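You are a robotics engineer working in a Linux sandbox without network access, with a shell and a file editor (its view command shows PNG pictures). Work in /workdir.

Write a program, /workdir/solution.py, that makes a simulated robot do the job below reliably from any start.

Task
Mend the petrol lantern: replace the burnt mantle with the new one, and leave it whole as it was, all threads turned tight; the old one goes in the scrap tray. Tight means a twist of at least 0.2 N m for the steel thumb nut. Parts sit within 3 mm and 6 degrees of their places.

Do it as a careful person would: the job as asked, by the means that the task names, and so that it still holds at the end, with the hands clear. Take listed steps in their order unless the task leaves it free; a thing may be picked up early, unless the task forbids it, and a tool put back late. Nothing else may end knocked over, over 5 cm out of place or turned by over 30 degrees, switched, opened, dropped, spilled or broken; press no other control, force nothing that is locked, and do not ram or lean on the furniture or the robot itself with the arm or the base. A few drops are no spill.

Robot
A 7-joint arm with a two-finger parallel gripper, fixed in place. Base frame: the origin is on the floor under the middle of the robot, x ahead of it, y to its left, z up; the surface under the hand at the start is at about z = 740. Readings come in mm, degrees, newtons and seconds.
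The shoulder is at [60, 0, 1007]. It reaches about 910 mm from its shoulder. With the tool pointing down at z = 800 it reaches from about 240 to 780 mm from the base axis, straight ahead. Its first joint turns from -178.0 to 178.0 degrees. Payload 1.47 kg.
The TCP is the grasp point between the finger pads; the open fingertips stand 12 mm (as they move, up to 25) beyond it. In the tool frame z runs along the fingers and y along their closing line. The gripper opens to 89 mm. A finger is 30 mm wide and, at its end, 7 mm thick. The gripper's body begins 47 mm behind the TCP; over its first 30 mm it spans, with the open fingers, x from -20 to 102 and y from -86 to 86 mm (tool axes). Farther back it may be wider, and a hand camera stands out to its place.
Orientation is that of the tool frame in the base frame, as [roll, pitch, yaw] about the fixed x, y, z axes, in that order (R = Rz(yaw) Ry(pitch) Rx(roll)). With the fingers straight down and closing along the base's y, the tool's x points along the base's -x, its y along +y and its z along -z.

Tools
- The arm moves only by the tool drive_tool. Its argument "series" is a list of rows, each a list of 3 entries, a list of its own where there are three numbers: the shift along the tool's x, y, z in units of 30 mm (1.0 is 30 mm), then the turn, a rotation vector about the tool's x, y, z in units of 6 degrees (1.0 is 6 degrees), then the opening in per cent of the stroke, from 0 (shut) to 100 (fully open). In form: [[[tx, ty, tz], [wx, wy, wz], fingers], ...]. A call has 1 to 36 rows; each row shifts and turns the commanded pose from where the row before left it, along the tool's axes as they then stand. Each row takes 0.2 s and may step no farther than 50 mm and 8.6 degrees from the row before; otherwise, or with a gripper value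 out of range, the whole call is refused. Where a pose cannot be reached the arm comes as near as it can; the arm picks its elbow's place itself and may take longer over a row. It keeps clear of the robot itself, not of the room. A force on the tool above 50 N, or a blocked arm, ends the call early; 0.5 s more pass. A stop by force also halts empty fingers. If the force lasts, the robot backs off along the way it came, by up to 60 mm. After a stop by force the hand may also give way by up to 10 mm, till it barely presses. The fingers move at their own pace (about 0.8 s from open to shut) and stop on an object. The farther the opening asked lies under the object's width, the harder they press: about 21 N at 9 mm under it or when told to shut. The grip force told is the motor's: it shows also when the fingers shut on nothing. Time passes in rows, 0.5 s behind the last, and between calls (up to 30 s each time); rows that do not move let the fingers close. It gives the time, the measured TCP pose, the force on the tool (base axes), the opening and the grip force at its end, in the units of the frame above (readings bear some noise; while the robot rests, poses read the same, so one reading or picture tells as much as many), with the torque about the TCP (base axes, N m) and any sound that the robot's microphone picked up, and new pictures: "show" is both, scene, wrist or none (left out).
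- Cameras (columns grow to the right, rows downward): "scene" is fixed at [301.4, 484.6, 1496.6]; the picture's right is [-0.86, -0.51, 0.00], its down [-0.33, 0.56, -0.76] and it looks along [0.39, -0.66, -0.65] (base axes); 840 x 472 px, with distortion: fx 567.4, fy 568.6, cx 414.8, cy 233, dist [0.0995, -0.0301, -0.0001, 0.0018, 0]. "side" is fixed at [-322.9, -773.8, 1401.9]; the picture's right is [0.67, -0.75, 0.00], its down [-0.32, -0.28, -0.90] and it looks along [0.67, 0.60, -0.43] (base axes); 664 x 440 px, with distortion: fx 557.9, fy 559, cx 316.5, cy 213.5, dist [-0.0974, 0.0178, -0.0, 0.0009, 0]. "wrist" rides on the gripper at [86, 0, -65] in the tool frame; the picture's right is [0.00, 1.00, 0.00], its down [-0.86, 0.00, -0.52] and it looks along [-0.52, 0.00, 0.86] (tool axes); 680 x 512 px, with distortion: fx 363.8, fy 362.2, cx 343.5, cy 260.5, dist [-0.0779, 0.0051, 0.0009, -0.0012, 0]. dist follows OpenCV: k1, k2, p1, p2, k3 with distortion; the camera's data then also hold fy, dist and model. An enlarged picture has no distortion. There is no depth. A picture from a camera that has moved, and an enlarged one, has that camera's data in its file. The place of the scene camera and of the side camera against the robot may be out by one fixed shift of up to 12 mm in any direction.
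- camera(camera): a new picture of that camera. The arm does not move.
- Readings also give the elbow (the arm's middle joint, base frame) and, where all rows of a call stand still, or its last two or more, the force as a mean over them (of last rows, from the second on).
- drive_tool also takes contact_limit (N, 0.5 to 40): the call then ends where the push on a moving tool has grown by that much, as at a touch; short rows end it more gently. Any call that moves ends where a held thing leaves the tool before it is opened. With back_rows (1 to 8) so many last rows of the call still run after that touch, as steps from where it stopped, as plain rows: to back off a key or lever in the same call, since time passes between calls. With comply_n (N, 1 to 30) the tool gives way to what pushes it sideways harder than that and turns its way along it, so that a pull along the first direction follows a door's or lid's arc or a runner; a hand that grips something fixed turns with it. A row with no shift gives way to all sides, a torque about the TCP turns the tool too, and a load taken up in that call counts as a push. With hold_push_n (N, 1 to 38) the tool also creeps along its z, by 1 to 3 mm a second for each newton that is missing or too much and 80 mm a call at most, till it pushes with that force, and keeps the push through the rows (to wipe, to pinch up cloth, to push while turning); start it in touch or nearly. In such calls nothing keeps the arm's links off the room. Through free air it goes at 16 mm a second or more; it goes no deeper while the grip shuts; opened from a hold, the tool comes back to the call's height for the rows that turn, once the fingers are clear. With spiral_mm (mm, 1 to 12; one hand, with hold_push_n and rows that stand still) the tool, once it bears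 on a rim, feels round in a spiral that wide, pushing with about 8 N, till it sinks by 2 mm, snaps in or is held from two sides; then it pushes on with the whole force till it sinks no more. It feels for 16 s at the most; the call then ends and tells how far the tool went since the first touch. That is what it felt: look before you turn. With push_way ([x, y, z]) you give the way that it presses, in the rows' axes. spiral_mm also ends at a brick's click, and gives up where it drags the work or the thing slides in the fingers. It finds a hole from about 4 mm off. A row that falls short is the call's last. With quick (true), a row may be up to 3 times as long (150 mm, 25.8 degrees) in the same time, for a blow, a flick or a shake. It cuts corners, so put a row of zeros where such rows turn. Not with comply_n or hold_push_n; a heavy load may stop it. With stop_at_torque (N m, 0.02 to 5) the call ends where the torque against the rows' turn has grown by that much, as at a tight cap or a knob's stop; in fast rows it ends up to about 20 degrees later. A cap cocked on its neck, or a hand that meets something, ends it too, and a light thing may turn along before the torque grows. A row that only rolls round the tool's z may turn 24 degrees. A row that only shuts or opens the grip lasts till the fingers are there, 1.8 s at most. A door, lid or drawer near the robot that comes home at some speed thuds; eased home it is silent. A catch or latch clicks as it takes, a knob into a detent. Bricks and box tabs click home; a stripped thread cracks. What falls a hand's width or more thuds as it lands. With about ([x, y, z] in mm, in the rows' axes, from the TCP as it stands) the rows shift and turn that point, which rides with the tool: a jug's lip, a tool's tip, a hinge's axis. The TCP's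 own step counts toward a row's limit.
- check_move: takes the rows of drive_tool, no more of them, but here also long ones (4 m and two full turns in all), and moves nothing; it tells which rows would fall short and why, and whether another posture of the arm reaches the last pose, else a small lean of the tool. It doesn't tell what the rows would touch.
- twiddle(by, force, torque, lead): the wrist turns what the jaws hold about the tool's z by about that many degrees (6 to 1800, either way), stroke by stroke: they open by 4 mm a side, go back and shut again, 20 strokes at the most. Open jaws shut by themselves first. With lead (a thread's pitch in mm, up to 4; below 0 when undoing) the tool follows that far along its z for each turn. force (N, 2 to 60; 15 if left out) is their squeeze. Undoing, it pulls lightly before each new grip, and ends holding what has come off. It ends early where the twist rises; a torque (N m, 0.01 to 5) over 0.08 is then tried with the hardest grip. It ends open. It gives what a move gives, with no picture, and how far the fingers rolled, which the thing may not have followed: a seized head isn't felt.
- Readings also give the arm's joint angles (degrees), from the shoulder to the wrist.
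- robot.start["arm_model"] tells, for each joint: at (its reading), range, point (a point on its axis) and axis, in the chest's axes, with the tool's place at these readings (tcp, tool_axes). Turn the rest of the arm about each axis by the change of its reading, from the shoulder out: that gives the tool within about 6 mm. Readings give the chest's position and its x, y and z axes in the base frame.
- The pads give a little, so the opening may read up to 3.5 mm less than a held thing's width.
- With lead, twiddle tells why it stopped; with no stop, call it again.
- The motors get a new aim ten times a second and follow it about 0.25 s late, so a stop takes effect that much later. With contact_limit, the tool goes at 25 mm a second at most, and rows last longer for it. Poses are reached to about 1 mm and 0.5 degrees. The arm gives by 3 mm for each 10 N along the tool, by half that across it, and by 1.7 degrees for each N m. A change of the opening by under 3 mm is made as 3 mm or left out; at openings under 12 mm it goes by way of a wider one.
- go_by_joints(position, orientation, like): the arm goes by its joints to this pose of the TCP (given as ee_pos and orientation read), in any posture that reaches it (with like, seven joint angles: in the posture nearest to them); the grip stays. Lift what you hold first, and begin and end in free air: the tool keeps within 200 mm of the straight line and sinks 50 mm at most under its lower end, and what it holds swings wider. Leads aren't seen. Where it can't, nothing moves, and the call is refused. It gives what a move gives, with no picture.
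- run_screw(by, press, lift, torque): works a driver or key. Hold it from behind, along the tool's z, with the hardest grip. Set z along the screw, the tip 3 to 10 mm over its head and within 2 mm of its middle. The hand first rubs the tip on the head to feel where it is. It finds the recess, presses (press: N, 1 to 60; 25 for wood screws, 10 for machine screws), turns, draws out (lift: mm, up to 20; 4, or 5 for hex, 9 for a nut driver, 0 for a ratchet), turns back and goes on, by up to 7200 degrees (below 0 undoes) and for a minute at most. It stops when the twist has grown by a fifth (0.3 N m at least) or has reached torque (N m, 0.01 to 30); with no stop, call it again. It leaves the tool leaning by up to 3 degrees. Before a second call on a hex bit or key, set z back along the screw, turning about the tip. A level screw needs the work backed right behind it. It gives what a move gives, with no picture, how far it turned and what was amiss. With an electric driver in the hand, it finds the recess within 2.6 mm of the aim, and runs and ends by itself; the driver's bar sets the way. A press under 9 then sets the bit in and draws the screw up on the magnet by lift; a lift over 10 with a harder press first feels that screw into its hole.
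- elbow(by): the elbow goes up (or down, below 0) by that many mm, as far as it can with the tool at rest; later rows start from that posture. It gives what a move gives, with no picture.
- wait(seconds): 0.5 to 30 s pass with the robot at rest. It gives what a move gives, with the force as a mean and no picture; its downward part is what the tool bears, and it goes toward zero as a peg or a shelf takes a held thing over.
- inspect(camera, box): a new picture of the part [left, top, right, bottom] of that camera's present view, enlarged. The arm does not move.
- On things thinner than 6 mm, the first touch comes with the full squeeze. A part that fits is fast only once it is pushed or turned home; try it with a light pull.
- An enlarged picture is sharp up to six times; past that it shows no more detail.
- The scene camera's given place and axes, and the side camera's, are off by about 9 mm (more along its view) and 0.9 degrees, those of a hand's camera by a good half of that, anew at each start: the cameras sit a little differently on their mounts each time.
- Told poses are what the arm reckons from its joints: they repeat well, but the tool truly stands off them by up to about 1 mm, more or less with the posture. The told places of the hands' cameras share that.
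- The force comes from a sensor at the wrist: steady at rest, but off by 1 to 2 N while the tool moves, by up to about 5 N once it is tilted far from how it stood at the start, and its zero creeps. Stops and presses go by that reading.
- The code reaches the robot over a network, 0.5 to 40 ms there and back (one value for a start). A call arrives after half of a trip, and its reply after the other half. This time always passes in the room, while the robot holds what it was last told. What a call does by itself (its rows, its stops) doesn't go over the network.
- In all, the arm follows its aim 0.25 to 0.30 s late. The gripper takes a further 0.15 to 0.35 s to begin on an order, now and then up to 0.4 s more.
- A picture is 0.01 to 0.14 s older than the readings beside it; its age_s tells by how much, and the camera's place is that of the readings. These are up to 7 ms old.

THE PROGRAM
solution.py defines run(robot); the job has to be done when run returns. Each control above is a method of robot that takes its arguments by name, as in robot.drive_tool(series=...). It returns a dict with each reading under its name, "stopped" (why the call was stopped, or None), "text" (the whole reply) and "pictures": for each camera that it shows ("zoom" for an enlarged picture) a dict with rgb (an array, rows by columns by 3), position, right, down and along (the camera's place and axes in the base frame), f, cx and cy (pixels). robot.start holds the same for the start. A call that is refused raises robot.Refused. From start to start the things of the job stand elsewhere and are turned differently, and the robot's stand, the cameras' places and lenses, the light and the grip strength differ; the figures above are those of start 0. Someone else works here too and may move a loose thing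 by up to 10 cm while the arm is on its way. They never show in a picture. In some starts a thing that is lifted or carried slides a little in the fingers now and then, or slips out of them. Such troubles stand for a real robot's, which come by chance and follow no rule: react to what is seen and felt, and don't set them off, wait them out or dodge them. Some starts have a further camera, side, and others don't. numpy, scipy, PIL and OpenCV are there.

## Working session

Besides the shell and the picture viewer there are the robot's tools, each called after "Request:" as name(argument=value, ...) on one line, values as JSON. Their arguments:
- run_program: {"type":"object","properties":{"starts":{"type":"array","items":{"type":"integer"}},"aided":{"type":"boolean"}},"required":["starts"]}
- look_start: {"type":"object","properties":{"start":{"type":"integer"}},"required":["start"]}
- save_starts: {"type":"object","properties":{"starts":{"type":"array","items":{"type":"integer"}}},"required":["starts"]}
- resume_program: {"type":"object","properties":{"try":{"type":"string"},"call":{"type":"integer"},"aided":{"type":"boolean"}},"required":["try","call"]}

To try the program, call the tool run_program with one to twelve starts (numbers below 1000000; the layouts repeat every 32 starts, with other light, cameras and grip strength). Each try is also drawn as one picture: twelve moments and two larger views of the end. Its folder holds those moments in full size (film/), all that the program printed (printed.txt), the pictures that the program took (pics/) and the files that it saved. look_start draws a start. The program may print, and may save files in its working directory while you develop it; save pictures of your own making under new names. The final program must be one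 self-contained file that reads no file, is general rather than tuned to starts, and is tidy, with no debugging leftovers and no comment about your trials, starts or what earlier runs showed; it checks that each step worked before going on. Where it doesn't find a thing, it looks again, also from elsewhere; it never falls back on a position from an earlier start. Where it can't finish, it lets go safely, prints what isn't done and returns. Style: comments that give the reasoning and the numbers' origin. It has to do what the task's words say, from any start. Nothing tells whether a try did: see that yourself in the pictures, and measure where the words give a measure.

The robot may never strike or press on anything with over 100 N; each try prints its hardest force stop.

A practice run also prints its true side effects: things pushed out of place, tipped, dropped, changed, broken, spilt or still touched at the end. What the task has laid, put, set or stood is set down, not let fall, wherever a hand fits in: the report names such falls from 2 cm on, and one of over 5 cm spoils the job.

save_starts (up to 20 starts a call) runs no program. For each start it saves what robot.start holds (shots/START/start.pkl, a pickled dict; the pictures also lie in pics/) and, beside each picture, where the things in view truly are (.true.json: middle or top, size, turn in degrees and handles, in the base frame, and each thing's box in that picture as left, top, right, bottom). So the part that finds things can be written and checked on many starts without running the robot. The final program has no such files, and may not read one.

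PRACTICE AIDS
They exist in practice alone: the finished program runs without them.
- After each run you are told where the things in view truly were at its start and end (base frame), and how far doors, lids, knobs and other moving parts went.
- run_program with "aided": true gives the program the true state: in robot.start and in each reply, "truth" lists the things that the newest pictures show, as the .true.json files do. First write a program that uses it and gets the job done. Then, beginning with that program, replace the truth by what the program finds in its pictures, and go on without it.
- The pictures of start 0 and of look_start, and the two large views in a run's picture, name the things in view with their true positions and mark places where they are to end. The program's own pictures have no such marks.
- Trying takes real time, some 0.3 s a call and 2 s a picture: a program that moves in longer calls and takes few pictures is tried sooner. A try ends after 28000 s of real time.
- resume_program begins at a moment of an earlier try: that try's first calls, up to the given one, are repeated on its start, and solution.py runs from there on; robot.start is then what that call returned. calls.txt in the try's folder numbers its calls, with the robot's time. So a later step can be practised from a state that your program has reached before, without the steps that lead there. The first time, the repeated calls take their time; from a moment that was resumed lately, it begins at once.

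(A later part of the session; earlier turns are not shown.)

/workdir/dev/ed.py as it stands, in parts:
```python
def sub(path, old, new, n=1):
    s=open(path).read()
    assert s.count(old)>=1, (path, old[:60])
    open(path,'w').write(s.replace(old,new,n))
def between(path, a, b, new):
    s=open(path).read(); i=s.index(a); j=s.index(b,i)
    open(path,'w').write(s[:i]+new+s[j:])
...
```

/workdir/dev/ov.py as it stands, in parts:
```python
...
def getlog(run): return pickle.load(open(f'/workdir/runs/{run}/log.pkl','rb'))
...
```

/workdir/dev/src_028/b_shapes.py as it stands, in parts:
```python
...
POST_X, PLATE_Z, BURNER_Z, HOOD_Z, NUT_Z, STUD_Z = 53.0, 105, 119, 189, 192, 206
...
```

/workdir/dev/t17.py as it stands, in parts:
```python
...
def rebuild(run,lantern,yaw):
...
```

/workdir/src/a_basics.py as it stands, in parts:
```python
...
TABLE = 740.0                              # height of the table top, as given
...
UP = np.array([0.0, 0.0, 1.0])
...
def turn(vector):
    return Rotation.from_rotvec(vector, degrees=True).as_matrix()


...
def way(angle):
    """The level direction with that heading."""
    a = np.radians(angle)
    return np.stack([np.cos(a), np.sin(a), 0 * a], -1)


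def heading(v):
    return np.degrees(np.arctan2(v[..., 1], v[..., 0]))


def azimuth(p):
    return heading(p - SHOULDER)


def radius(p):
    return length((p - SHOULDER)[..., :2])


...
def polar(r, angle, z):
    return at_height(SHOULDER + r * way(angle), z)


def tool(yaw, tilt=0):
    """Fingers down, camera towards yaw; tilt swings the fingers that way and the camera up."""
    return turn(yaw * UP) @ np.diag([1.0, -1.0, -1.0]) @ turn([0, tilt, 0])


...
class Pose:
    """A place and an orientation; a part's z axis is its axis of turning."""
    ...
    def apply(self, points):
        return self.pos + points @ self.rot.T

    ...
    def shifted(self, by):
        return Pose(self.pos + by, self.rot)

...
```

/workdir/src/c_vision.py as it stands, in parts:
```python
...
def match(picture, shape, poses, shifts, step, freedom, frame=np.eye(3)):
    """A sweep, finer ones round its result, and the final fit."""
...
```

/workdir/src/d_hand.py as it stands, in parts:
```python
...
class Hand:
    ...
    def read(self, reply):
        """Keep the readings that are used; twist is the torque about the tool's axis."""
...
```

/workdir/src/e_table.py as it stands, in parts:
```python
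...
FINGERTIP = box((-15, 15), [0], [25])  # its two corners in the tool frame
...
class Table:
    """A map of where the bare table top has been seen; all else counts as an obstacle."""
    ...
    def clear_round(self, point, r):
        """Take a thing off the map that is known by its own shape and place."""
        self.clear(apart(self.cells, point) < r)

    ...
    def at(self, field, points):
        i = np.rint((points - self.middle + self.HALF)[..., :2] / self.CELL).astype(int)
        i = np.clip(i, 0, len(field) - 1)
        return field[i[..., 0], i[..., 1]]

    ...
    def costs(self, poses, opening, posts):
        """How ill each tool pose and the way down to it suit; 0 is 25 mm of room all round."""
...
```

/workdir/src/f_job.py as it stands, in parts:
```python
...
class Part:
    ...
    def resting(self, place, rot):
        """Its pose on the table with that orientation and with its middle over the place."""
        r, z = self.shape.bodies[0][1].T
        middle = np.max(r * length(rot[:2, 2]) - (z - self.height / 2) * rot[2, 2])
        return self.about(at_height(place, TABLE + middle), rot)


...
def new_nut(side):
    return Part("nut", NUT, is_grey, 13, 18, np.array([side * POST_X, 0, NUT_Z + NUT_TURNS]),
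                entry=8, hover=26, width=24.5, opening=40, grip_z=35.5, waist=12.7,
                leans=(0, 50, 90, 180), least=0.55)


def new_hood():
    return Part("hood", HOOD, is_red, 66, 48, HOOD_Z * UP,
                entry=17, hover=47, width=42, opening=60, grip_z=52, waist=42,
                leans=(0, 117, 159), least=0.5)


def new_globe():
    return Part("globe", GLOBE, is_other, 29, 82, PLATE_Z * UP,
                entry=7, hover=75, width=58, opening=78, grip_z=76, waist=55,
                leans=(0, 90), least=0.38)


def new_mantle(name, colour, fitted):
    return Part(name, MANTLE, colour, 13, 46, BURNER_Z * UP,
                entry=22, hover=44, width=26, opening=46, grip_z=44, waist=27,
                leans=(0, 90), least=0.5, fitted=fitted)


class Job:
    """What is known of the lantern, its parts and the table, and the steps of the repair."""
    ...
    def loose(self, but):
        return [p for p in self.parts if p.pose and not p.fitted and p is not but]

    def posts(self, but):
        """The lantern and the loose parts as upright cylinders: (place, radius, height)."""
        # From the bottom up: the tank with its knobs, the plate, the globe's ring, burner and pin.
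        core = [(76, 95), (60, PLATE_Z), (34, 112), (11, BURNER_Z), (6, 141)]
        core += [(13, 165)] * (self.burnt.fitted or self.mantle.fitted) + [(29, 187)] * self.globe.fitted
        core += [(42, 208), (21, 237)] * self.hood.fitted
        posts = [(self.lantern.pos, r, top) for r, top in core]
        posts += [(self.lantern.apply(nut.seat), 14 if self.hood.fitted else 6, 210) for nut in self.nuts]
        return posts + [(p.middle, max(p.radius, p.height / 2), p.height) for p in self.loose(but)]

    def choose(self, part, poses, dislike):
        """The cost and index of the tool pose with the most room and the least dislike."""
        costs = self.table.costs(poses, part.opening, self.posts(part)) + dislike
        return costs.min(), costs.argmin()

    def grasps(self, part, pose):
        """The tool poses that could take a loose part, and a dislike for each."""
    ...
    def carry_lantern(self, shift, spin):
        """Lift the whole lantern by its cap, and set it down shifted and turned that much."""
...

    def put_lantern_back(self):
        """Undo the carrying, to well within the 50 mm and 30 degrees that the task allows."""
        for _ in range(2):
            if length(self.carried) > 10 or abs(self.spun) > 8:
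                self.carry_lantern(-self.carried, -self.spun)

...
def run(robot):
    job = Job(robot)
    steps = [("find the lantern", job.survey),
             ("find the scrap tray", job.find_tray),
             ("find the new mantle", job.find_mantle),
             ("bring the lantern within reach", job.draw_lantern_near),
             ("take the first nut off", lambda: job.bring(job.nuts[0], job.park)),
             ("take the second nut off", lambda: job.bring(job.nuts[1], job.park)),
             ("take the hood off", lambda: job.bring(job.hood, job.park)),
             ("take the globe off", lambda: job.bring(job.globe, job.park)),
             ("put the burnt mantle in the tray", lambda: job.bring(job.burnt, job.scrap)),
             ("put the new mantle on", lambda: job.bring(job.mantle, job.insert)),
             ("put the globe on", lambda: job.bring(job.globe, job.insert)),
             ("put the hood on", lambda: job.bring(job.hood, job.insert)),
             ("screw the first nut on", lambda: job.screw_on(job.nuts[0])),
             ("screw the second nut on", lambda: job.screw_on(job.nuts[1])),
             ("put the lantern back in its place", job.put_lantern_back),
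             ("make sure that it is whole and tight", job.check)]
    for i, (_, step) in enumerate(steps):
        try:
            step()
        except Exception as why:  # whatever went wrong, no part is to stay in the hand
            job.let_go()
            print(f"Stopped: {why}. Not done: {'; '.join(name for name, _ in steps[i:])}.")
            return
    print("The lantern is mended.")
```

```bash
cd /workdir; ls view | tail -3; ls runs/030_start1486 | head; grep -n "^[0-9]* \[" layouts.txt | wc -l; python3 - <<'E'
import re,numpy as np
t=open('layouts.txt').read().split('\n')
cur=None;L={}
for l in t:
    m=re.match(r'^(\d+) \[',l)
    if m: cur=int(m.group(1)); L[cur]={}
    m=re.match(r"\s+\('([a-z ]+)', \(([^)]*)\)\) \((\[[^\]]*\]), ([-\d.]+)\)",l)
    if m: L[cur].setdefault(m.group(1),(eval(m.group(2)),eval(m.group(3)),float(m.group(4))))
for k,v in L.items():
    la=v.get('red petrol lantern'); m=v.get('new mantle')
    if not m: print(k,'no mantle',la); continue
    r=lambda p:np.hypot(p[0]-60,p[1]); a=lambda p:np.degrees(np.arctan2(p[1],p[0]-60))
    print(k,'lantern r%.0f az%.0f yaw%.0f'%(r(la[0]),a(la[0]),la[2]),' mantle r%.0f az%.0f z%.0f yaw %.0f'%(r(m[0]),a(m[0]),m[0][2],m[2]),'dist %.0f'%np.hypot(la[0][0]-m[0][0],la[0][1]-m[0][1]))
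E
```

```text
scene1.png
wrist0.png
wrist1.png
calls.txt
film
film.png
pics
printed.txt
solution.py
32
0 lantern r580 az-16 yaw-99  mantle r504 az-44 z763 yaw -147 dist 266
1 lantern r595 az-63 yaw174  mantle r793 az-65 z763 yaw -128 dist 200
2 lantern r616 az-53 yaw-95  mantle r738 az-73 z763 yaw -78 dist 261
3 lantern r445 az-0 yaw-55  mantle r405 az-26 z763 yaw 68 dist 191
4 lantern r617 az-58 yaw-128  mantle r616 az-70 z763 yaw -43 dist 122
5 lantern r630 az-16 yaw-93  mantle r534 az-33 z763 yaw 160 dist 193
6 lantern r513 az-67 yaw177  mantle r683 az-66 z763 yaw 64 dist 170
7 lantern r588 az-54 yaw-86  mantle r565 az-74 z763 yaw -141 dist 202
8 lantern r667 az-63 yaw164  mantle r711 az-82 z763 yaw -80 dist 241
9 lantern r648 az-44 yaw-156  mantle r567 az-58 z763 yaw -56 dist 161
10 lantern r604 az-57 yaw170  mantle r559 az-78 z763 yaw 174 dist 213
11 lantern r544 az-10 yaw-55  mantle r460 az-30 z763 yaw -43 dist 195
12 lantern r603 az-59 yaw178  mantle r700 az-83 z763 yaw 14 dist 288
13 lantern r670 az-62 yaw-92  mantle r757 az-76 z763 yaw 155 dist 195
14 lantern r633 az-57 yaw-130  mantle r856 az-64 z753 yaw 51 dist 238
15 lantern r567 az-55 yaw-147  mantle r812 az-74 z763 yaw 144 dist 334
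16 lantern r579 az-54 yaw-146  mantle r713 az-62 z763 yaw -47 dist 161
17 lantern r605 az-54 yaw-140  mantle r697 az-79 z763 yaw -168 dist 298
18 lantern r442 az-2 yaw-132  mantle r542 az-24 z753 yaw 75 dist 213
19 lantern r626 az-48 yaw-122  mantle r556 az-68 z763 yaw 17 dist 219
20 lantern r554 az-58 yaw-143  mantle r695 az-71 z763 yaw -60 dist 201
21 lantern r611 az-63 yaw-154  mantle r684 az-77 z763 yaw 59 dist 172
22 lantern r496 az-69 yaw-162  mantle r548 az-95 z753 yaw -167 dist 237
23 lantern r526 az-66 yaw-158  mantle r751 az-68 z763 yaw -6 dist 225
24 lantern r670 az-60 yaw-120  mantle r587 az-88 z753 yaw -51 dist 316
25 lantern r352 az-12 yaw-73  mantle r597 az-7 z763 yaw -155 dist 249
26 lantern r667 az-61 yaw-96  mantle r587 az-78 z763 yaw -11 dist 197
27 lantern r604 az-10 yaw-76  mantle r644 az-22 z763 yaw 103 dist 135
28 lantern r450 az2 yaw-104  mantle r476 az-35 z763 yaw 34 dist 291
29 lantern r575 az-62 yaw-108  mantle r766 az-52 z763 yaw 76 dist 219
30 lantern r369 az-12 yaw-100  mantle r549 az-9 z763 yaw 45 dist 181
31 lantern r576 az-49 yaw-175  mantle r577 az-80 z763 yaw -134 dist 314
```

View /workdir/runs/030_start1486/film.png

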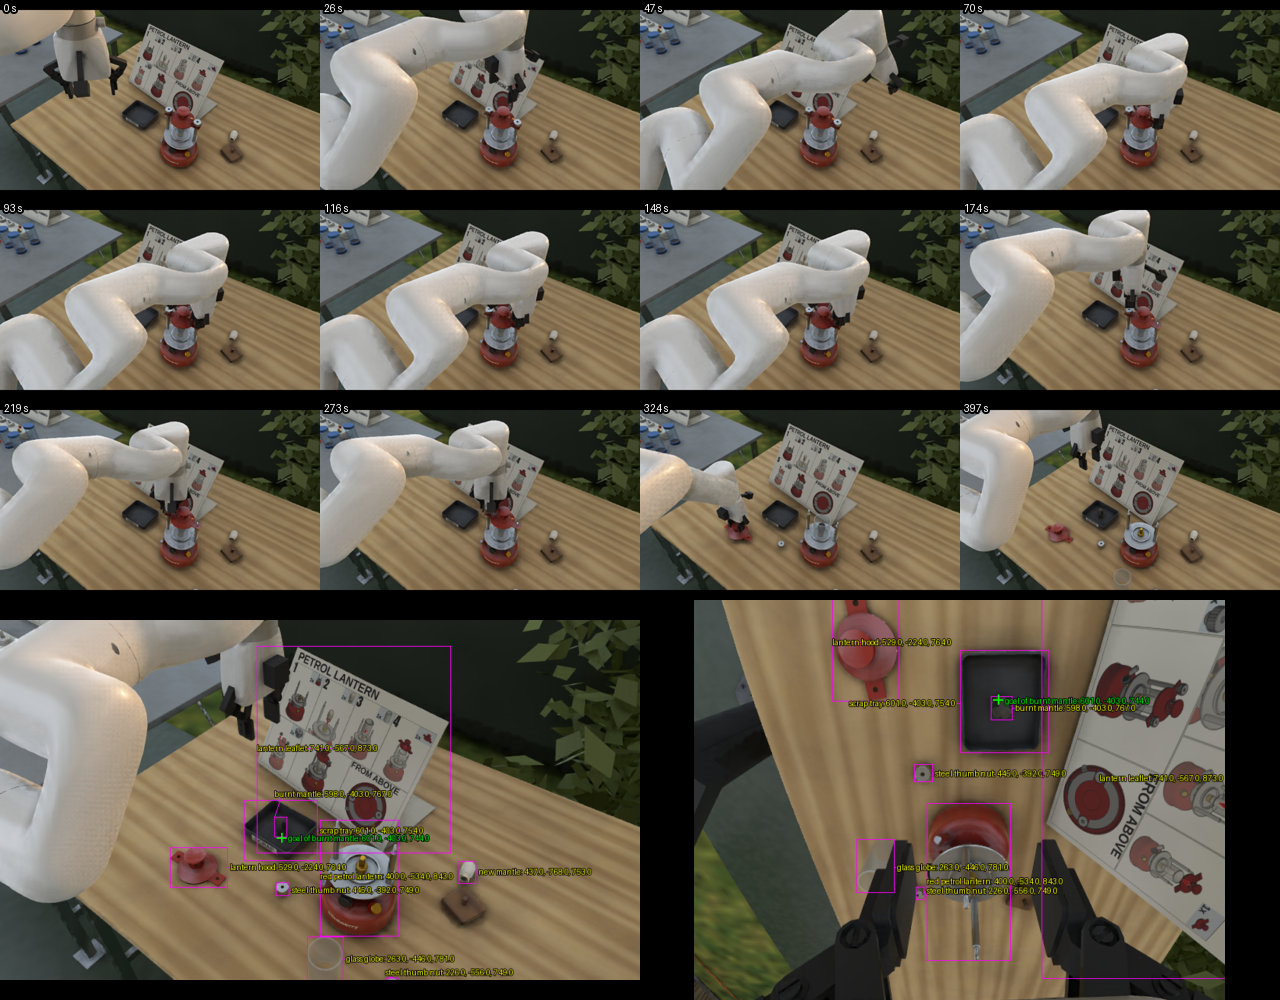

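```bash
cd /workdir; cat dev/ov.py | head -60; cat dev/build.sh; cat dev/ed.py; ls shots | tr '\n' ' '
```

```text
# overlay of logged fits: python3 dev/ov.py RUN cols n1 n2 ... (n or n:raw)
exec(open('/workdir/dev/vis.py').read())
def files(run):
    fs=sorted(glob.glob(f'/workdir/runs/{run}/pics/*.png'),key=lambda f:int(os.path.basename(f).split('_')[0]))
    return [f[:-4] for f in fs if not os.path.basename(f).startswith('000') and ('wrist' in f or 'zoom' in f)]
def getlog(run): return pickle.load(open(f'/workdir/runs/{run}/log.pkl','rb'))
def getpic(run,n,log=None):
    log=log or getlog(run); e=next(e for e in log if e[0]=='pic' and e[1]==n)
    p=Picture(load(files(run)[n-1]),Pose(*e[3])@Pose(*e[4]),e[6]); p.tool=Pose(*e[3]); p.width=e[5]; p.who=e[2]
    for side in (-1,1):
        for thick,end in ((8,26),(14,9),(40,-14)): p.cover(p.tool.apply(np.array(list(itertools.product((-16,16),side*(p.width/2+np.array([0,thick])),(-45,end))),float)))
    return p
if __name__=='__main__' and len(sys.argv)>2:
    run=sys.argv[1]; log=getlog(run); ims=[]
    for a in sys.argv[3:]:
        n=int(a.split(':')[0]); p=getpic(run,n,log); items=[]
        fits=[e for e in log if e[0]=='fit' and e[1]==n]
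        if ':' in a and a.split(':')[1]!='raw': fits=[fits[int(k)] for k in a.split(':')[1].split(',')]
        if a.endswith('raw'): fits=[]
        for e in fits:
            p.camera=Pose(*e[6]); p.covered=np.unpackbits(e[8])[:p.covered.size].reshape(p.covered.shape)
            items.append((Shape(*e[7]),Pose(*e[5])))
        im=draw(p,items); cv2.putText(im,f'{n} '+' '.join(f'{e[2][:3]} {e[4]:.2f}' for e in fits),(5,22),0,.7,(0,255,255),2); ims.append(im)
    c=int(sys.argv[2]); sheet(ims,c,min(960,1800//c))
#!/bin/bash
cd /workdir; cat src/[a-f]_*.py > solution.py; [ "$1" = final ] || cat dev/hooks.py >> solution.py; [ "$1" = stress ] && cat dev/stress.py >> solution.py; python3 -m py_compile solution.py && wc -l solution.py; rm -rf __pycache__
def sub(path, old, new, n=1):
    s=open(path).read()
    assert s.count(old)>=1, (path, old[:60])
    open(path,'w').write(s.replace(old,new,n))
def between(path, a, b, new):
    s=open(path).read(); i=s.index(a); j=s.index(b,i)
    open(path,'w').write(s[:i]+new+s[j:])
A,B,V,H,T,J=['/workdir/src/'+n+'.py' for n in 'a_basics b_shapes c_vision d_hand e_table f_job'.split()]
0 1 10 11 12 13 14 15 16 17 18 19 2 20 21 22 23 24 25 26 27 28 29 3 30 31 4 5 6 7 8 9 
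```

```bash
cd /workdir; cat > dev/t18.py <<'E'
__name__='x'
exec(open('/workdir/dev/t17.py').read())
j=rebuild('030_start1486',(401,-533),50); m=j.mantle
log=getlog('019_start14'); e=[e for e in log if e[0]=='fit' and e[2]=='MANTLE' and e[4]>.5][0]; m.pose=Pose(*e[5]); j.table.clear_round(m.middle,28)
pose=m.pose; axis=heading(pose.rot[:,2])
print('skew rows; tilt cols')
tilts=list(range(30,80,5)); print('     ',*['%6d'%t for t in tilts])
for skew in range(-100,41,7):
    row=[]
    for tilt in tilts:
        waist=pose.apply(m.waist*UP)
        rot=tool(axis+skew,tilt)
        g=Pose(waist-rot@[-10*np.sin(np.radians(tilt)),0,18.5],rot)
        g=g.shifted(max(TABLE+2.5-g.apply(FINGERTIP)[:,2].min(),0)*UP)
        row.append(j.table.costs([g],m.opening,j.posts(m))[0])
    print('%5d'%skew,*['%6.0f'%c for c in row])
# moving the lantern
L=j.lantern
for spin in (0,-20,20,-45,45,90):
  for dr in (0,-30,-60):
    out=[]
    for side in (-60,-30,0,30,60):
        b=azimuth(L.pos); j.lantern=Pose(L.pos+dr*way(b)+side*way(b+90),turn(spin*UP)@L.rot)
        out.append(j.choose(m,*j.grasps(m,m.pose))[0])
    print('spin',spin,'dr',dr,np.round(out))
E
python3 dev/t18.py
```

```text
skew rows; tilt cols
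          30     35     40     45     50     55     60     65     70     75
 -100    inf    inf    inf    inf    inf    inf    inf    inf    inf    inf
  -93    inf    inf    inf    inf    inf    inf    inf    inf    inf    inf
  -86    inf    inf    inf    inf    inf    inf    inf    inf    inf    inf
  -79    inf    inf    inf    inf    inf    inf    inf    inf    inf    inf
  -72    inf    inf    inf    inf    inf    inf    inf    inf    inf    inf
  -65    inf    inf    inf    inf    inf    inf    inf    inf    inf    inf
  -58    inf    inf    inf    inf    inf    inf    inf    inf    inf    inf
  -51    inf    inf    inf    inf    inf    inf    inf    inf    inf    inf
  -44    inf    inf    inf    inf    inf    inf    inf    inf    inf    inf
  -37    inf    inf    inf    inf    inf    inf    inf    inf    inf    inf
  -30    inf    inf    inf    inf    inf    inf    inf    inf    inf    inf
  -23    inf    inf    inf    inf    inf    inf    inf    inf    inf    inf
  -16    inf    inf    inf    inf    inf    inf    inf    inf    inf    inf
   -9    inf    inf    inf    inf    inf    inf    inf    inf    inf    inf
   -2    inf    inf    inf    inf    inf    inf    inf    inf    inf    inf
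    5    inf    inf    inf    inf    inf    inf    inf    inf    inf    inf
   12    inf    inf    inf    inf    inf    inf    inf    inf    inf    inf
   19    inf    inf    inf    inf    inf    inf    inf    inf    inf    inf
   26    inf    inf    inf    inf    inf    inf    inf    inf    inf    inf
   33    inf    inf    inf    inf    inf    inf    inf    inf    inf    inf
   40    inf    inf    inf    inf    inf    inf    inf    inf    inf    inf
spin 0 dr 0 [inf inf inf 23. 20.]
spin 0 dr -30 [inf inf inf 24. 20.]
spin 0 dr -60 [inf inf inf 24. 19.]
spin -20 dr 0 [inf inf inf 25. 20.]
spin -20 dr -30 [inf inf inf 25. 20.]
spin -20 dr -60 [inf inf inf 27. 20.]
spin 20 dr 0 [inf inf 27. 22. 20.]
spin 20 dr -30 [inf inf inf 22. 20.]
spin 20 dr -60 [inf inf inf 22. 19.]
spin -45 dr 0 [inf inf inf 23. 20.]
spin -45 dr -30 [inf inf inf 24. 20.]
spin -45 dr -60 [inf inf inf 25. 20.]
spin 45 dr 0 [inf 26. 22. 22. 20.]
spin 45 dr -30 [inf inf 24. 22. 20.]
spin 45 dr -60 [inf inf 26. 22. 19.]
spin 90 dr 0 [inf inf 23. 22. 20.]
spin 90 dr -30 [inf inf 25. 22. 20.]
spin 90 dr -60 [inf inf 26. 22. 19.]
```

```bash
cd /workdir; python3 - <<'E'
exec(open('dev/ed.py').read())
between(J,'    def posts(self, but):','    def choose(self',
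'''    def stripped(self, lantern):
        """The lantern without its loose parts as upright cylinders: (place, radius, height)."""
        # From the bottom up: the tank with its knobs, the plate, the globe's ring, burner and pin.
        core = [(76, 95), (60, PLATE_Z), (34, 112), (11, BURNER_Z), (6, 141)]
        studs = [(lantern.apply(nut.seat), 6, 210) for nut in self.nuts]
        return [(lantern.pos, r, top) for r, top in core] + studs

    def posts(self, but):
        """The lantern as it now is and the loose parts, as upright cylinders."""
        core = [(13, 165)] * (self.burnt.fitted or self.mantle.fitted) + [(29, 187)] * self.globe.fitted
        core += [(42, 208), (21, 237)] * self.hood.fitted
        posts = self.stripped(self.lantern) + [(self.lantern.pos, r, top) for r, top in core]
        posts += [(self.lantern.apply(nut.seat), 14, 210) for nut in self.nuts] * self.hood.fitted
        return posts + [(p.middle, max(p.radius, p.height / 2), p.height) for p in self.loose(but)]

''')
sub(J,'''    def put_lantern_back(self):''','''    def clear_way_to_mantle(self):
        """Far out the wrist comes low, so the studs can bar its way to a mantle behind the lantern.
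        The lantern is then carried aside for the time, in steps of 4 degrees or about 40 mm."""
        grasps, here = self.grasps(self.mantle, self.mantle.pose)[0], self.lantern
        for aside in (0, 4, -4, 8, -8):
            place = polar(radius(here.pos), azimuth(here.pos) + aside, TABLE)
            there = Pose(place, turn(aside * UP) @ here.rot)
            # Both the arm and the tank, whose radius is 76, are to keep 8 of room.
            posts = [(p, r + 8, top) for p, r, top in self.stripped(there)]
            clear = np.isfinite(self.table.costs(grasps, self.mantle.opening, posts)).any()
            if clear and self.table.at(self.table.to_any, place) > 76 + 8:
                if aside:
                    self.carry_lantern(place - here.pos, aside)
                return

    def put_lantern_back(self):''')
sub(J,'''             ("take the first nut off",''','''             ("clear the way to the new mantle", job.clear_way_to_mantle),
             ("take the first nut off",''')
E
cat > dev/t19.py <<'E'
__name__='x'
exec(open('/workdir/dev/t17.py').read())
import re
t=open('/workdir/layouts.txt').read().split('\n'); L={}
for l in t:
    m=re.match(r'^(\d+) \[',l)
    if m: cur=int(m.group(1)); L[cur]={}
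    m=re.match(r"\s+\('([a-z ]+)', \(([^)]*)\)\) \((\[[^\]]*\]), ([-\d.]+)\)",l)
    if m: L[cur].setdefault(m.group(1),(eval(m.group(2)),eval(m.group(3)),float(m.group(4))))
for k,v in L.items():
    la,ma=v['red petrol lantern'],v['new mantle']
    j=Job.__new__(Job)
    j.nuts, j.hood, j.globe = [new_nut(-1), new_nut(1)], new_hood(), new_globe()
    j.burnt = new_mantle("burnt mantle", is_dark, fitted=True); j.mantle = m = new_mantle("new mantle", is_white, fitted=False)
    j.parts=j.nuts+[j.hood,j.globe,j.burnt,j.mantle]; j.lantern=Pose([*la[0][:2],TABLE],turn(la[2]*UP))
    if radius(j.lantern.pos)>640: j.lantern=Pose(polar(630,azimuth(j.lantern.pos),TABLE),j.lantern.rot)
    j.table=Table(j.lantern.pos); b=np.ones_like(j.table.bare); b[:3]=0; j.table.clear(b)
    m.pose=m.resting(np.array(ma[0]),turn(ma[2]*UP)@turn([90*(ma[0][2]<758),0,0]))
    poses,d=j.grasps(m,m.pose); out=[]
    for infl in (0,8,15):
        c=j.table.costs(poses,m.opening,[(p,r+infl,t) for p,r,t in j.stripped(j.lantern)])+d; out.append(f'{c.min():5.1f} ({np.isfinite(c).sum():3d})')
    c=j.table.costs(poses,m.opening,[])+d
    j.carry_lantern=lambda s,a: out.append(f'CARRY {np.round(s)} {a}')
    j.clear_way_to_mantle()
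    print(k,'free %.1f'%c.min(),*out)
j=rebuild('030_start1486',(401,-533),50); m=j.mantle
log=getlog('019_start14'); e=[e for e in log if e[0]=='fit' and e[2]=='MANTLE' and e[4]>.5][0]; m.pose=Pose(*e[5]); j.table.clear_round(m.middle,28)
j.carry_lantern=lambda s,a: print(f'CARRY {np.round(s)} {a}')
for a in (0,4,-4,8,-8): print(a,j.table.at(j.table.to_any,polar(radius(j.lantern.pos),azimuth(j.lantern.pos)+a,TABLE)))
j.clear_way_to_mantle()
E
python3 dev/t19.py
```

```text
0 free 0.0   0.0 (609)   0.0 (607)   0.0 (604)
1 free 7.0  12.7 (  5)  15.8 (  2)  25.6 (  1)
2 free 5.0   5.0 (243)   5.0 (239)   5.0 (234)
3 free 0.0   0.0 (486)   0.0 (472)   0.0 (454)
4 free 0.0   1.0 (191)   3.5 (146)   7.5 (104)
5 free 0.0   0.0 (590)   0.0 (575)   0.0 (556)
6 free 0.0   0.0 (322)   0.0 (301)   0.0 (284)
7 free 0.0   0.0 (597)   0.0 (578)   0.0 (565)
8 free 0.0   0.0 (354)   0.0 (348)   0.0 (343)
9 free 0.0   0.3 (465)   0.4 (409)   0.5 (307)
10 free 0.0   0.0 (599)   0.0 (585)   0.0 (573)
11 free 0.0   0.0 (562)   0.0 (549)   0.0 (534)
12 free 0.0   0.0 (422)   0.0 (416)   0.0 (414)
13 free 6.0   6.0 (158)   6.0 (151)   6.0 (140)
14 free 12.0  32.1 (  1)  46.8 (  1)   inf (  0)
15 free 7.0   7.0 ( 67)   7.0 ( 65)   7.0 ( 64)
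16 free 5.0   5.4 (192)   5.7 (174)   7.1 (154)
17 free 0.0   0.0 (421)   0.0 (417)   0.0 (416)
18 free 8.0   8.0 ( 75)   8.0 ( 75)   8.0 ( 74)
19 free 0.0   0.0 (614)   0.0 (609)   0.0 (596)
20 free 0.0   0.0 (373)   0.0 (351)   0.0 (336)
21 free 0.0   0.0 (356)   0.0 (333)   0.0 (318)
22 free 0.0   0.0 ( 81)   0.0 ( 81)   0.0 ( 81)
23 free 5.0   5.1 ( 88)   5.4 ( 66)   5.9 ( 56)
24 free 8.0   8.0 (116)   8.0 (116)   8.0 (116)
25 free 0.0   0.0 (537)   0.0 (508)   0.0 (492)
26 free 0.0   0.0 (550)   0.0 (528)   0.1 (504)
27 free 0.0   0.3 (237)   0.4 (167)   1.8 (120)
28 free 0.0   0.0 (600)   0.0 (597)   0.0 (596)
29 free 6.0   6.1 ( 82)   6.2 ( 73)   6.2 ( 72)
30 free 0.0   0.0 (549)   0.0 (525)   0.0 (500)
31 free 0.0   0.0 (632)   0.0 (632)   0.0 (628)
0 144.84497
4 109.84498
-4 145.0
8 67.95349
-8 131.89148
CARRY [36. 25.  0.] 4<string>:51: RuntimeWarning: overflow encountered in multiply
```

```bash
cd /workdir; python3 - <<'E'
exec(open('dev/ed.py').read())
sub(J,"are to keep 8 of room.","are to keep 12 of room.")
sub(J,"(p, r + 8, top)","(p, r + 12, top)")
sub(J,"place) > 76 + 8:","place) > 76 + 12:")
E
python3 dev/t19.py 2>/dev/null | grep -E "CARRY"; dev/build.sh; cat dev/rec.sh
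```

```text
14 free 12.0  32.1 (  1)  46.8 (  1)   inf (  0) CARRY [36. 25.  0.] 4
CARRY [36. 25.  0.] 4
1776 solution.py
#!/bin/bash
# dev/rec.sh RUN [from] [max]: the gist of the recoveries
awk -v f=${2:-0} '$1>=f' /workdir/runs/$1/trace.txt | python3 -c "
import sys,re
on=${2:-0}>0; out=[]; prev=str()
for l in sys.stdin:
    l=l.rstrip()
    if 'left the tool' in l: on=True
    if not on: continue
    t=l[:6].strip(); tr=' '.join(x.strip() for x in l.split('|')[1:] if 'lantern' not in x)
    if 'SIMULATED' in l or 'left the tool' in l: out.append(t+' DROP '+l.split('tool')[-1][:14]+' '+tr+prev)
    elif 'SCORE' in l:
        m=re.search(r'SCORE (\d+) (\S+) (\S+) (\[.*\]) (lean \S+ to \S+) (\S+)',l); w=m[6].split('<')[0]
        if w=='finds_on_lantern':
            if float(m[3])>.72: out.append(f'{t} L p{m[1]} {m[3]} '+str([int(float(x)) for x in m[4][1:-1].split()])+' '+m[5])
        elif w=='finds_on_table' and float(m[3])<.6: pass
        else: out.append(f'{t} {w[:5]} p{m[1]} {m[3]} '+str([int(float(x)) for x in m[4][1:-1].split()])+' '+m[5])
    elif 'FOUND' in l: out.append(l.strip())
    elif 'CHOOSE' in l: out.append(re.sub(r' +',' ',l.strip().replace('of it dislike ','/')).split('<')[0])
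    elif 'STOP' in l and not re.search('lower|unscrew|screw_on',l) or 'out of reach' in l or 'REFUSED' in l: out.append(re.sub(r' (M|q) \S+','',l.strip())[:150])
    elif 'grip<close_on' in l: out.append(t+' grip w'+l.split(' w ')[1][:4])
    if 'SIMULATED' not in l: prev=' '+tr
    if 'FIT' in l and 'LANTERN' in l and 'reach_into' in l: on=${2:-0}>0
o=[]
for x in out:
    if not(o and 'grip w' in x and 'grip w' in o[-1]): o.append(x)
print('\n'.join(o[:${3:-40}]))
"
```

Request:
run_program(starts=[46,78,65,1486])

```text
start 46: the program ran to its end; ended at 417 s after 254 calls; force stops 0; side effects: lamp mantle is still touched; picture: runs/031_start46/film.png
truly, at the start (base frame, mm): red petrol lantern middle [401.0, -533.0, 843.0], turned -130.0 degrees; new mantle middle [437.0, -768.0, 753.0], turned 51.0 degrees; glass globe middle [401.0, -533.0, 886.0], turned -130.0 degrees; lantern hood middle [401.0, -533.0, 953.0], turned -130.0 degrees; steel thumb nut middle [435.0, -493.0, 941.0], turned -130.0 degrees; steel thumb nut middle [367.0, -574.0, 941.0], turned -130.0 degrees; burnt mantle middle [401.0, -533.0, 882.0], turned -130.0 degrees; lamp scrap top [601.0, -403.0, 744.0], turned -135.0 degrees
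truly, at the end (base frame, mm): red petrol lantern middle [438.0, -509.0, 843.0], turned -125.0 degrees; new mantle middle [422.0, -755.0, 798.0], turned 51.0 degrees; glass globe middle [335.0, -369.0, 781.0], turned -115.0 degrees; lantern hood middle [529.0, -224.0, 764.0], turned -130.0 degrees; steel thumb nut middle [450.0, -345.0, 749.0], turned 28.0 degrees; steel thumb nut middle [277.0, -472.0, 749.0], turned 7.0 degrees; burnt mantle middle [602.0, -403.0, 767.0], turned -5.0 degrees; lamp scrap top [601.0, -403.0, 744.0], turned -135.0 degrees; mantle block middle [364.0, -733.0, 756.0], turned -159.0 degrees; lantern leaflet middle [741.0, -567.0, 873.0], turned -143.0 degrees; scrap tray middle [601.0, -403.0, 754.0], turned -135.0 degrees
The hand could not be cleared: there is no room to set the new mantle down
Stopped: there is no room to set the new mantle down. Not done: put the new mantle on; put the globe on; put the hood on; screw the first nut on; screw the second nut on; put the lantern back in its place; make sure that it is whole and tight.

start 78: the program ran to its end; ended at 887 s after 555 calls; force stops 0; side effects: none; picture: runs/031_start78/film.png
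truly, at the start (base frame, mm): red petrol lantern middle [401.0, -533.0, 843.0], turned -130.0 degrees; new mantle middle [437.0, -768.0, 753.0], turned 51.0 degrees; glass globe middle [401.0, -533.0, 886.0], turned -130.0 degrees; lantern hood middle [401.0, -533.0, 953.0], turned -130.0 degrees; steel thumb nut middle [435.0, -493.0, 941.0], turned -130.0 degrees; steel thumb nut middle [367.0, -574.0, 941.0], turned -130.0 degrees; burnt mantle middle [401.0, -533.0, 882.0], turned -130.0 degrees; lamp scrap top [601.0, -403.0, 744.0], turned -135.0 degrees
truly, at the end (base frame, mm): red petrol lantern middle [394.0, -532.0, 843.0], turned -130.0 degrees; new mantle middle [394.0, -532.0, 882.0], turned -66.0 degrees; glass globe middle [395.0, -532.0, 886.0], turned -162.0 degrees; lantern hood middle [395.0, -531.0, 953.0], turned -130.0 degrees; steel thumb nut middle [428.0, -491.0, 941.0], turned -51.0 degrees; steel thumb nut middle [360.0, -573.0, 941.0], turned -66.0 degrees; burnt mantle middle [595.0, -404.0, 767.0], turned 10.0 degrees; lamp scrap top [601.0, -403.0, 744.0], turned -135.0 degrees; mantle block middle [364.0, -733.0, 756.0], turned -159.0 degrees; scrap tray middle [601.0, -403.0, 754.0], turned -135.0 degrees; lantern leaflet middle [741.0, -567.0, 873.0], turned -143.0 degrees
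A nut is tightened with 0.29 N m.
A nut is tightened with 0.35 N m.
The lantern slipped out of the fingers.
The lantern is mended.

start 65: the program ran to its end; ended at 788 s after 507 calls; force stops 0; side effects: none; picture: runs/031_start65/film.png
truly, at the start (base frame, mm): red petrol lantern middle [330.0, -530.0, 843.0], turned 174.0 degrees; new mantle middle [393.0, -720.0, 763.0], turned -127.0 degrees; glass globe middle [330.0, -530.0, 886.0], turned 174.0 degrees; lantern hood middle [330.0, -530.0, 953.0], turned 174.0 degrees; steel thumb nut middle [382.0, -536.0, 941.0], turned 174.0 degrees; steel thumb nut middle [277.0, -525.0, 941.0], turned 174.0 degrees; burnt mantle middle [330.0, -530.0, 882.0], turned 174.0 degrees; lamp scrap top [566.0, -438.0, 744.0], turned -135.0 degrees; mantle block middle [255.0, -693.0, 756.0], turned -135.0 degrees
truly, at the end (base frame, mm): red petrol lantern middle [329.0, -529.0, 843.0], turned 173.0 degrees; new mantle middle [329.0, -530.0, 882.0], turned -145.0 degrees; glass globe middle [328.0, -530.0, 886.0], turned -143.0 degrees; lantern hood middle [330.0, -530.0, 953.0], turned 173.0 degrees; steel thumb nut middle [382.0, -536.0, 941.0], turned -128.0 degrees; steel thumb nut middle [277.0, -523.0, 941.0], turned -37.0 degrees; burnt mantle middle [560.0, -439.0, 767.0], turned -96.0 degrees; lamp scrap top [566.0, -438.0, 744.0], turned -135.0 degrees; mantle block middle [255.0, -693.0, 756.0], turned -135.0 degrees; scrap tray middle [566.0, -438.0, 754.0], turned -135.0 degrees; lantern leaflet middle [665.0, -636.0, 873.0], turned -138.0 degrees
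A nut is tightened with 0.30 N m.
A nut is tightened with 0.28 N m.
The lantern is mended.

start 1486: the program ran to its end; ended at 430 s after 257 calls; force stops 0; side effects: lamp mantle is still touched; picture: runs/031_start1486/film.png
truly, at the start (base frame, mm): red petrol lantern middle [401.0, -533.0, 843.0], turned -130.0 degrees; new mantle middle [437.0, -768.0, 753.0], turned 51.0 degrees; glass globe middle [401.0, -533.0, 886.0], turned -130.0 degrees; lantern hood middle [401.0, -533.0, 953.0], turned -130.0 degrees; steel thumb nut middle [435.0, -493.0, 941.0], turned -130.0 degrees; steel thumb nut middle [367.0, -574.0, 941.0], turned -130.0 degrees; burnt mantle middle [401.0, -533.0, 882.0], turned -130.0 degrees; lamp scrap top [601.0, -403.0, 744.0], turned -135.0 degrees
truly, at the end (base frame, mm): red petrol lantern middle [437.0, -508.0, 843.0], turned -126.0 degrees; new mantle middle [421.0, -755.0, 798.0], turned 51.0 degrees; glass globe middle [335.0, -370.0, 781.0], turned -135.0 degrees; lantern hood middle [530.0, -224.0, 764.0], turned -131.0 degrees; steel thumb nut middle [450.0, -344.0, 749.0], turned 27.0 degrees; steel thumb nut middle [288.0, -501.0, 749.0], turned 87.0 degrees; burnt mantle middle [597.0, -403.0, 767.0], turned 24.0 degrees; lamp scrap top [601.0, -403.0, 744.0], turned -135.0 degrees; mantle block middle [364.0, -733.0, 756.0], turned -159.0 degrees; lantern leaflet middle [741.0, -567.0, 873.0], turned -143.0 degrees; scrap tray middle [601.0, -403.0, 754.0], turned -135.0 degrees
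The hand could not be cleared: there is no room to set the new mantle down
Stopped: there is no room to set the new mantle down. Not done: put the new mantle on; put the globe on; put the hood on; screw the first nut on; screw the second nut on; put the lantern back in its place; make sure that it is whole and tight.
```

```bash
cd /workdir; for r in 031_start46 031_start1486; do echo == $r; tail -22 runs/$r/trace.txt | cut -c1-230; done; echo; grep -n -E "CHOOSE|carry|left the" runs/031_start78/trace.txt | cut -c1-220 | head -40
```

```text
== 031_start46
 396.5 move<set_down 9 [4] 602.6 -402.0 801.3 / -179.9 0.2 30.1 F -0.4 0.0 0.0 M 0.0 w 25.6 q -37,52,0,67,-1,61,-66   
 400.1 shift<lower 18 [3] 602.7 -402.4 787.7 / -179.9 0.2 30.1 F -0.3 0.3 0.3 M 0.02 w 25.6 q -37,53,0,67,-1,60,-66 STOP 15: limited; the commanded pose now lies on t  
 401.3 grip<release 1  602.6 -402.4 787.7 / -179.9 0.2 30.1 F -0.4 0.2 -0.1 M 0.01 w 46.4 q -37,53,0,67,-1,60,-66   
 402.9 move<set_down 5  602.2 -402.5 838.1 / -179.9 0.2 30.1 F -0.2 0.3 -0.1 M 0.01 w 46.4 q -37,49,0,66,-1,65,-66   
 402.9 CHOOSE new mantle 22.1 of it dislike 18.2 [ 429.48 -761.44  770.92] rel 25 tilt 48 pick_up<bring
 405.2 move<rise 8  558.8 -372.1 1080.7 / -179.9 0.2 30.1 F 0.0 0.0 -0.1 M 0.01 w 46.4 q -37,36,0,48,0,96,-67   
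 406.0 grip<try_grasp 1  558.8 -372.1 1080.3 / -179.9 0.2 30.1 F -0.1 0.1 0.0 M 0.01 w 46.4 q -37,36,0,48,0,96,-67   
 407.8 travel<try_grasp 0  411.2 -744.2 1078.8 / -179.6 -47.8 -39.6 F -0.2 -0.3 -0.4 M 0.0 w 46.4 q -69,49,0,46,32,46,-44   
 409.9 move<travel 8  413.9 -748.9 816.0 / -179.9 -47.9 -39.4 F -0.4 -0.3 0.1 M 0.03 w 46.4 q -73,65,12,59,41,19,-68   
 409.9 PIC 41
 409.9 FIT 41 MANTLE 0.79 [ 420.26 -754.54  753.01] yaw 51.0 lean 90.0 fit_on_table<sight<go_round
 409.9 SCORE 41 new_mantle 1.19 [ 438.1 -769.   753. ] lean 90 to -39 sight<go_round<try_grasp 1s
 413.4 move<go_round 11 [4] 429.2 -761.1 771.9 / -179.9 -47.9 -39.4 F -0.1 -0.3 0.0 M 0.02 w 46.4 q -70,78,11,44,38,22,-64   
 413.4 PIC 42
 413.4 FIT 42 MANTLE 0.90 [ 420.25 -754.32  753.01] yaw 51.1 lean 90.0 fit_on_table<sight<go_round
 413.4 SCORE 42 new_mantle 1.29 [ 438.2 -768.8  753. ] lean 90 to -39 sight<go_round<try_grasp 0s
 414.8 grip<close_on 1  429.3 -761.0 771.7 / -179.9 -47.9 -39.4 F -0.1 -0.3 -0.1 M 0.02 w 25.9 q -70,78,11,44,38,22,-64   
 414.8 PIC 43
 414.8 FIT 43 MANTLE 0.89 [ 420.57 -753.99  753.01] yaw 51.2 lean 90.0 measure_grasp<try_grasp<pick_up
 416.9 shift<try_grasp 7  413.6 -748.2 817.4 / -179.9 -47.9 -39.4 F -0.1 -0.1 -0.3 M 0.0 w 25.9 q -73,65,13,59,41,19,-68   
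 416.9 CHOOSE new mantle inf of it dislike inf [ 213.89 -555.88  771.68] rel 75 tilt 48 park<bring
 416.9 CHOOSE new mantle inf of it dislike inf [ 213.89 -555.88  771.68] rel 75 tilt 48 park<let_go
== 031_start1486
 411.6 move<set_down 5  596.4 -403.4 837.9 / 179.9 0.2 59.3 F -0.1 0.3 0.1 M 0.01 w 46.4 q -37,48,0,68,-1,64,-96   
 411.6 CHOOSE new mantle 20.6 of it dislike 18.2 [ 426.74 -762.45  770.92] rel 25 tilt 48 pick_up<bring
 413.8 move<rise 8  559.5 -375.8 1080.7 / 179.8 0.2 59.3 F -0.4 -0.5 -0.3 M 0.01 w 46.4 q -37,37,1,47,-1,96,-96   
 414.6 grip<try_grasp 1  559.5 -375.8 1079.9 / 179.9 0.2 59.3 F -0.3 0.0 0.0 M 0.01 w 46.4 q -37,37,1,47,-1,96,-96   
 416.3 travel<try_grasp 0  408.4 -744.8 1080.2 / -179.6 -48.0 -39.1 F 1.0 0.3 -0.5 M -0.09 w 46.4 q -68,49,-3,46,35,47,-46   
 418.7 move<travel 8  411.4 -749.5 816.3 / -179.8 -48.0 -38.9 F 1.1 -0.1 -0.4 M -0.05 w 46.4 q -74,65,13,59,41,20,-68   
 418.7 PIC 41
 418.7 FIT 41 MANTLE 0.82 [ 418.74 -754.21  753.05] yaw 51.3 lean 90.0 fit_on_table<sight<go_round
 418.7 SCORE 41 new_mantle 1.22 [ 436.7 -768.6  753. ] lean 90 to -39 sight<go_round<try_grasp 1s
 420.5 move<settle 3  411.5 -748.7 816.4 / -179.8 -48.0 -38.9 F 1.0 -0.2 -0.7 M -0.03 w 46.4 q -74,65,13,59,41,19,-69   
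 423.3 move<go_round 11 [4] 427.6 -761.9 771.2 / -179.8 -48.0 -38.9 F 0.8 0.5 -0.9 M -0.08 w 46.4 q -71,78,11,43,38,22,-65   
 423.3 PIC 42
 423.3 FIT 42 MANTLE 0.92 [ 419.37 -754.58  753.  ] yaw 51.4 lean 90.0 fit_on_table<sight<go_round
 423.3 SCORE 42 new_mantle 1.31 [ 437.3 -768.9  753. ] lean 90 to -39 sight<go_round<try_grasp 0s
 424.8 move<settle 3  428.9 -761.8 771.0 / -179.8 -48.0 -39.0 F 1.3 0.1 -0.8 M -0.07 w 46.4 q -71,78,11,43,38,22,-64   
 425.9 move<settle 3  428.7 -761.5 771.1 / -179.8 -48.0 -38.9 F 0.9 0.1 -1.0 M -0.05 w 46.4 q -71,78,11,43,38,22,-64   
 427.9 grip<close_on 1  428.6 -761.6 771.2 / -179.8 -48.0 -39.0 F 0.9 -0.1 -0.9 M -0.04 w 26.0 q -71,78,11,43,38,22,-64   
 427.9 PIC 43
 427.9 FIT 43 MANTLE 0.90 [ 419.56 -754.33  753.01] yaw 51.3 lean 90.0 measure_grasp<try_grasp<pick_up
 429.8 shift<try_grasp 6  412.8 -748.5 816.3 / -179.7 -48.0 -39.0 F 1.0 0.1 -0.8 M -0.06 w 26.0 q -74,65,13,59,41,19,-68   
 429.8 CHOOSE new mantle inf of it dislike inf [ 213.8 -556.   771.2] rel 75 tilt 48 park<bring
 429.8 CHOOSE new mantle inf of it dislike inf [ 213.8 -556.   771.2] rel 75 tilt 48 park<let_go

63:  50.9 FIT 13 LANTERN 0.64 [ 399.52 -533.64  740.03] yaw 50.1 lean 0.0 sight_lantern<reach_into_lantern<carry_lantern
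66:  59.1 shift<carry_lantern 8  399.7 -534.2 992.0 / 180.0 -2.8 -57.7 F -0.1 -0.4 -16.1 M -0.01 w 41.6 q -57,30,-1,72,1,75,0   
67:  61.2 move<carry_lantern 7  436.4 -510.0 992.4 / -180.0 -2.5 -53.5 F 0.3 -0.5 -15.6 M 0.01 w 41.6 q -54,31,0,71,0,75,0   
68:  63.5 shift<carry_lantern 9 [25] 436.4 -509.9 978.9 / -180.0 -2.5 -53.5 F -0.5 0.2 -14.3 M 0.03 w 41.6 q -54,31,0,73,0,73,0   
70:  67.2 shift<carry_lantern 4  435.8 -508.8 1022.6 / 179.9 -3.3 -53.5 F 0.1 -0.1 -0.1 M 0.0 w 60.4 q -53,30,0,68,0,79,0   
72:  67.2 FIT 14 LANTERN 0.65 [ 435.95 -509.83  739.92] yaw 54.3 lean 0.0 sight_lantern<carry_lantern<clear_way_to_mantle
171: 175.7 CHOOSE nut 1.6 of it dislike 1.6 [ 275.17 -473.97  776.  ] rel 146 tilt 0 park<bring
280: 306.1 CHOOSE nut 1.2 of it dislike 1.2 [ 446.48 -347.92  775.79] rel 142 tilt 0 park<bring
299: 336.6 CHOOSE hood 3.0 of it dislike 3.0 [ 182.08 -567.39  792.5 ] rel 38 tilt 0 park<bring
319: 369.2 CHOOSE globe 1.8 of it dislike 1.8 [ 332.02 -370.97  816.47] rel -26 tilt 0 park<bring
339: 401.1 CHOOSE burnt mantle 1.6 of it dislike 0.0 [ 594.26 -403.54  788.52] rel 83 tilt 0 scrap<bring
348: 416.9 CHOOSE new mantle 21.3 of it dislike 18.2 [ 425.83 -761.02  770.9 ] rel 25 tilt 48 pick_up<bring
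367: 434.9 CHOOSE new mantle 5.6 of it dislike 5.6 [ 528.06 -281.09  770.93] rel 71 tilt 48 park<bring
375: 452.5 CHOOSE new mantle 0.3 of it dislike 0.0 [ 548.99 -263.94  769.77] rel -111 tilt 60 pick_up<bring
395: 474.5 CHOOSE new mantle 0.2 of it dislike 0.2 [ 566.79 -258.18  778.67] rel -133 tilt 30 park<bring
403: 490.2 CHOOSE new mantle 0.0 of it dislike 0.0 [ 582.19 -252.98  784.04] rel 2 tilt 0 pick_up<bring
439: 531.4 CHOOSE globe 0.1 of it dislike 0.0 [ 332.18 -371.91  816.07] rel 6 tilt 0 pick_up<bring
467: 562.0 CHOOSE hood 0.2 of it dislike 0.2 [ 182.16 -567.97  792.2 ] rel 39 tilt 0 pick_up<bring
495: 598.1 CHOOSE nut 0.2 of it dislike 0.1 [ 276.3  -474.28  775.58] rel -19 tilt 1 pick_up<bring<screw_on
622: 730.4 CHOOSE nut 0.1 of it dislike 0.1 [ 446.34 -348.54  775.51] rel 18 tilt 0 pick_up<bring<screw_on
754: 868.4 FIT 86 LANTERN 0.50 [ 430.79 -508.53  740.03] yaw 54.8 lean 0.0 sight_lantern<reach_into_lantern<carry_lantern
758: 877.4 shift<carry_lantern 8  431.0 -509.0 991.5 / -179.9 -2.4 -54.0 F 0.0 -0.2 -15.7 M -0.02 w 41.6 q -53,30,-2,73,1,75,0   
759: 880.0 move<carry_lantern 7  395.3 -533.8 1002.1 / -180.0 -3.4 -58.2 F 0.3 0.8 2.9 M -0.02 w 0.0 q -56,29,-4,72,2,75,-1 STOP 7: the held thing left the tool; the commande  
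761: 883.7 shift<carry_lantern 4  395.6 -534.0 1043.3 / -179.9 -3.4 -58.1 F 0.3 -0.2 0.6 M -0.01 w 60.0 q -56,30,-4,64,2,82,-1   
763: 883.7 FIT 87 LANTERN 0.50 [ 393.6  -532.67  740.19] yaw 50.4 lean 0.0 sight_lantern<carry_lantern<put_lantern_back
```

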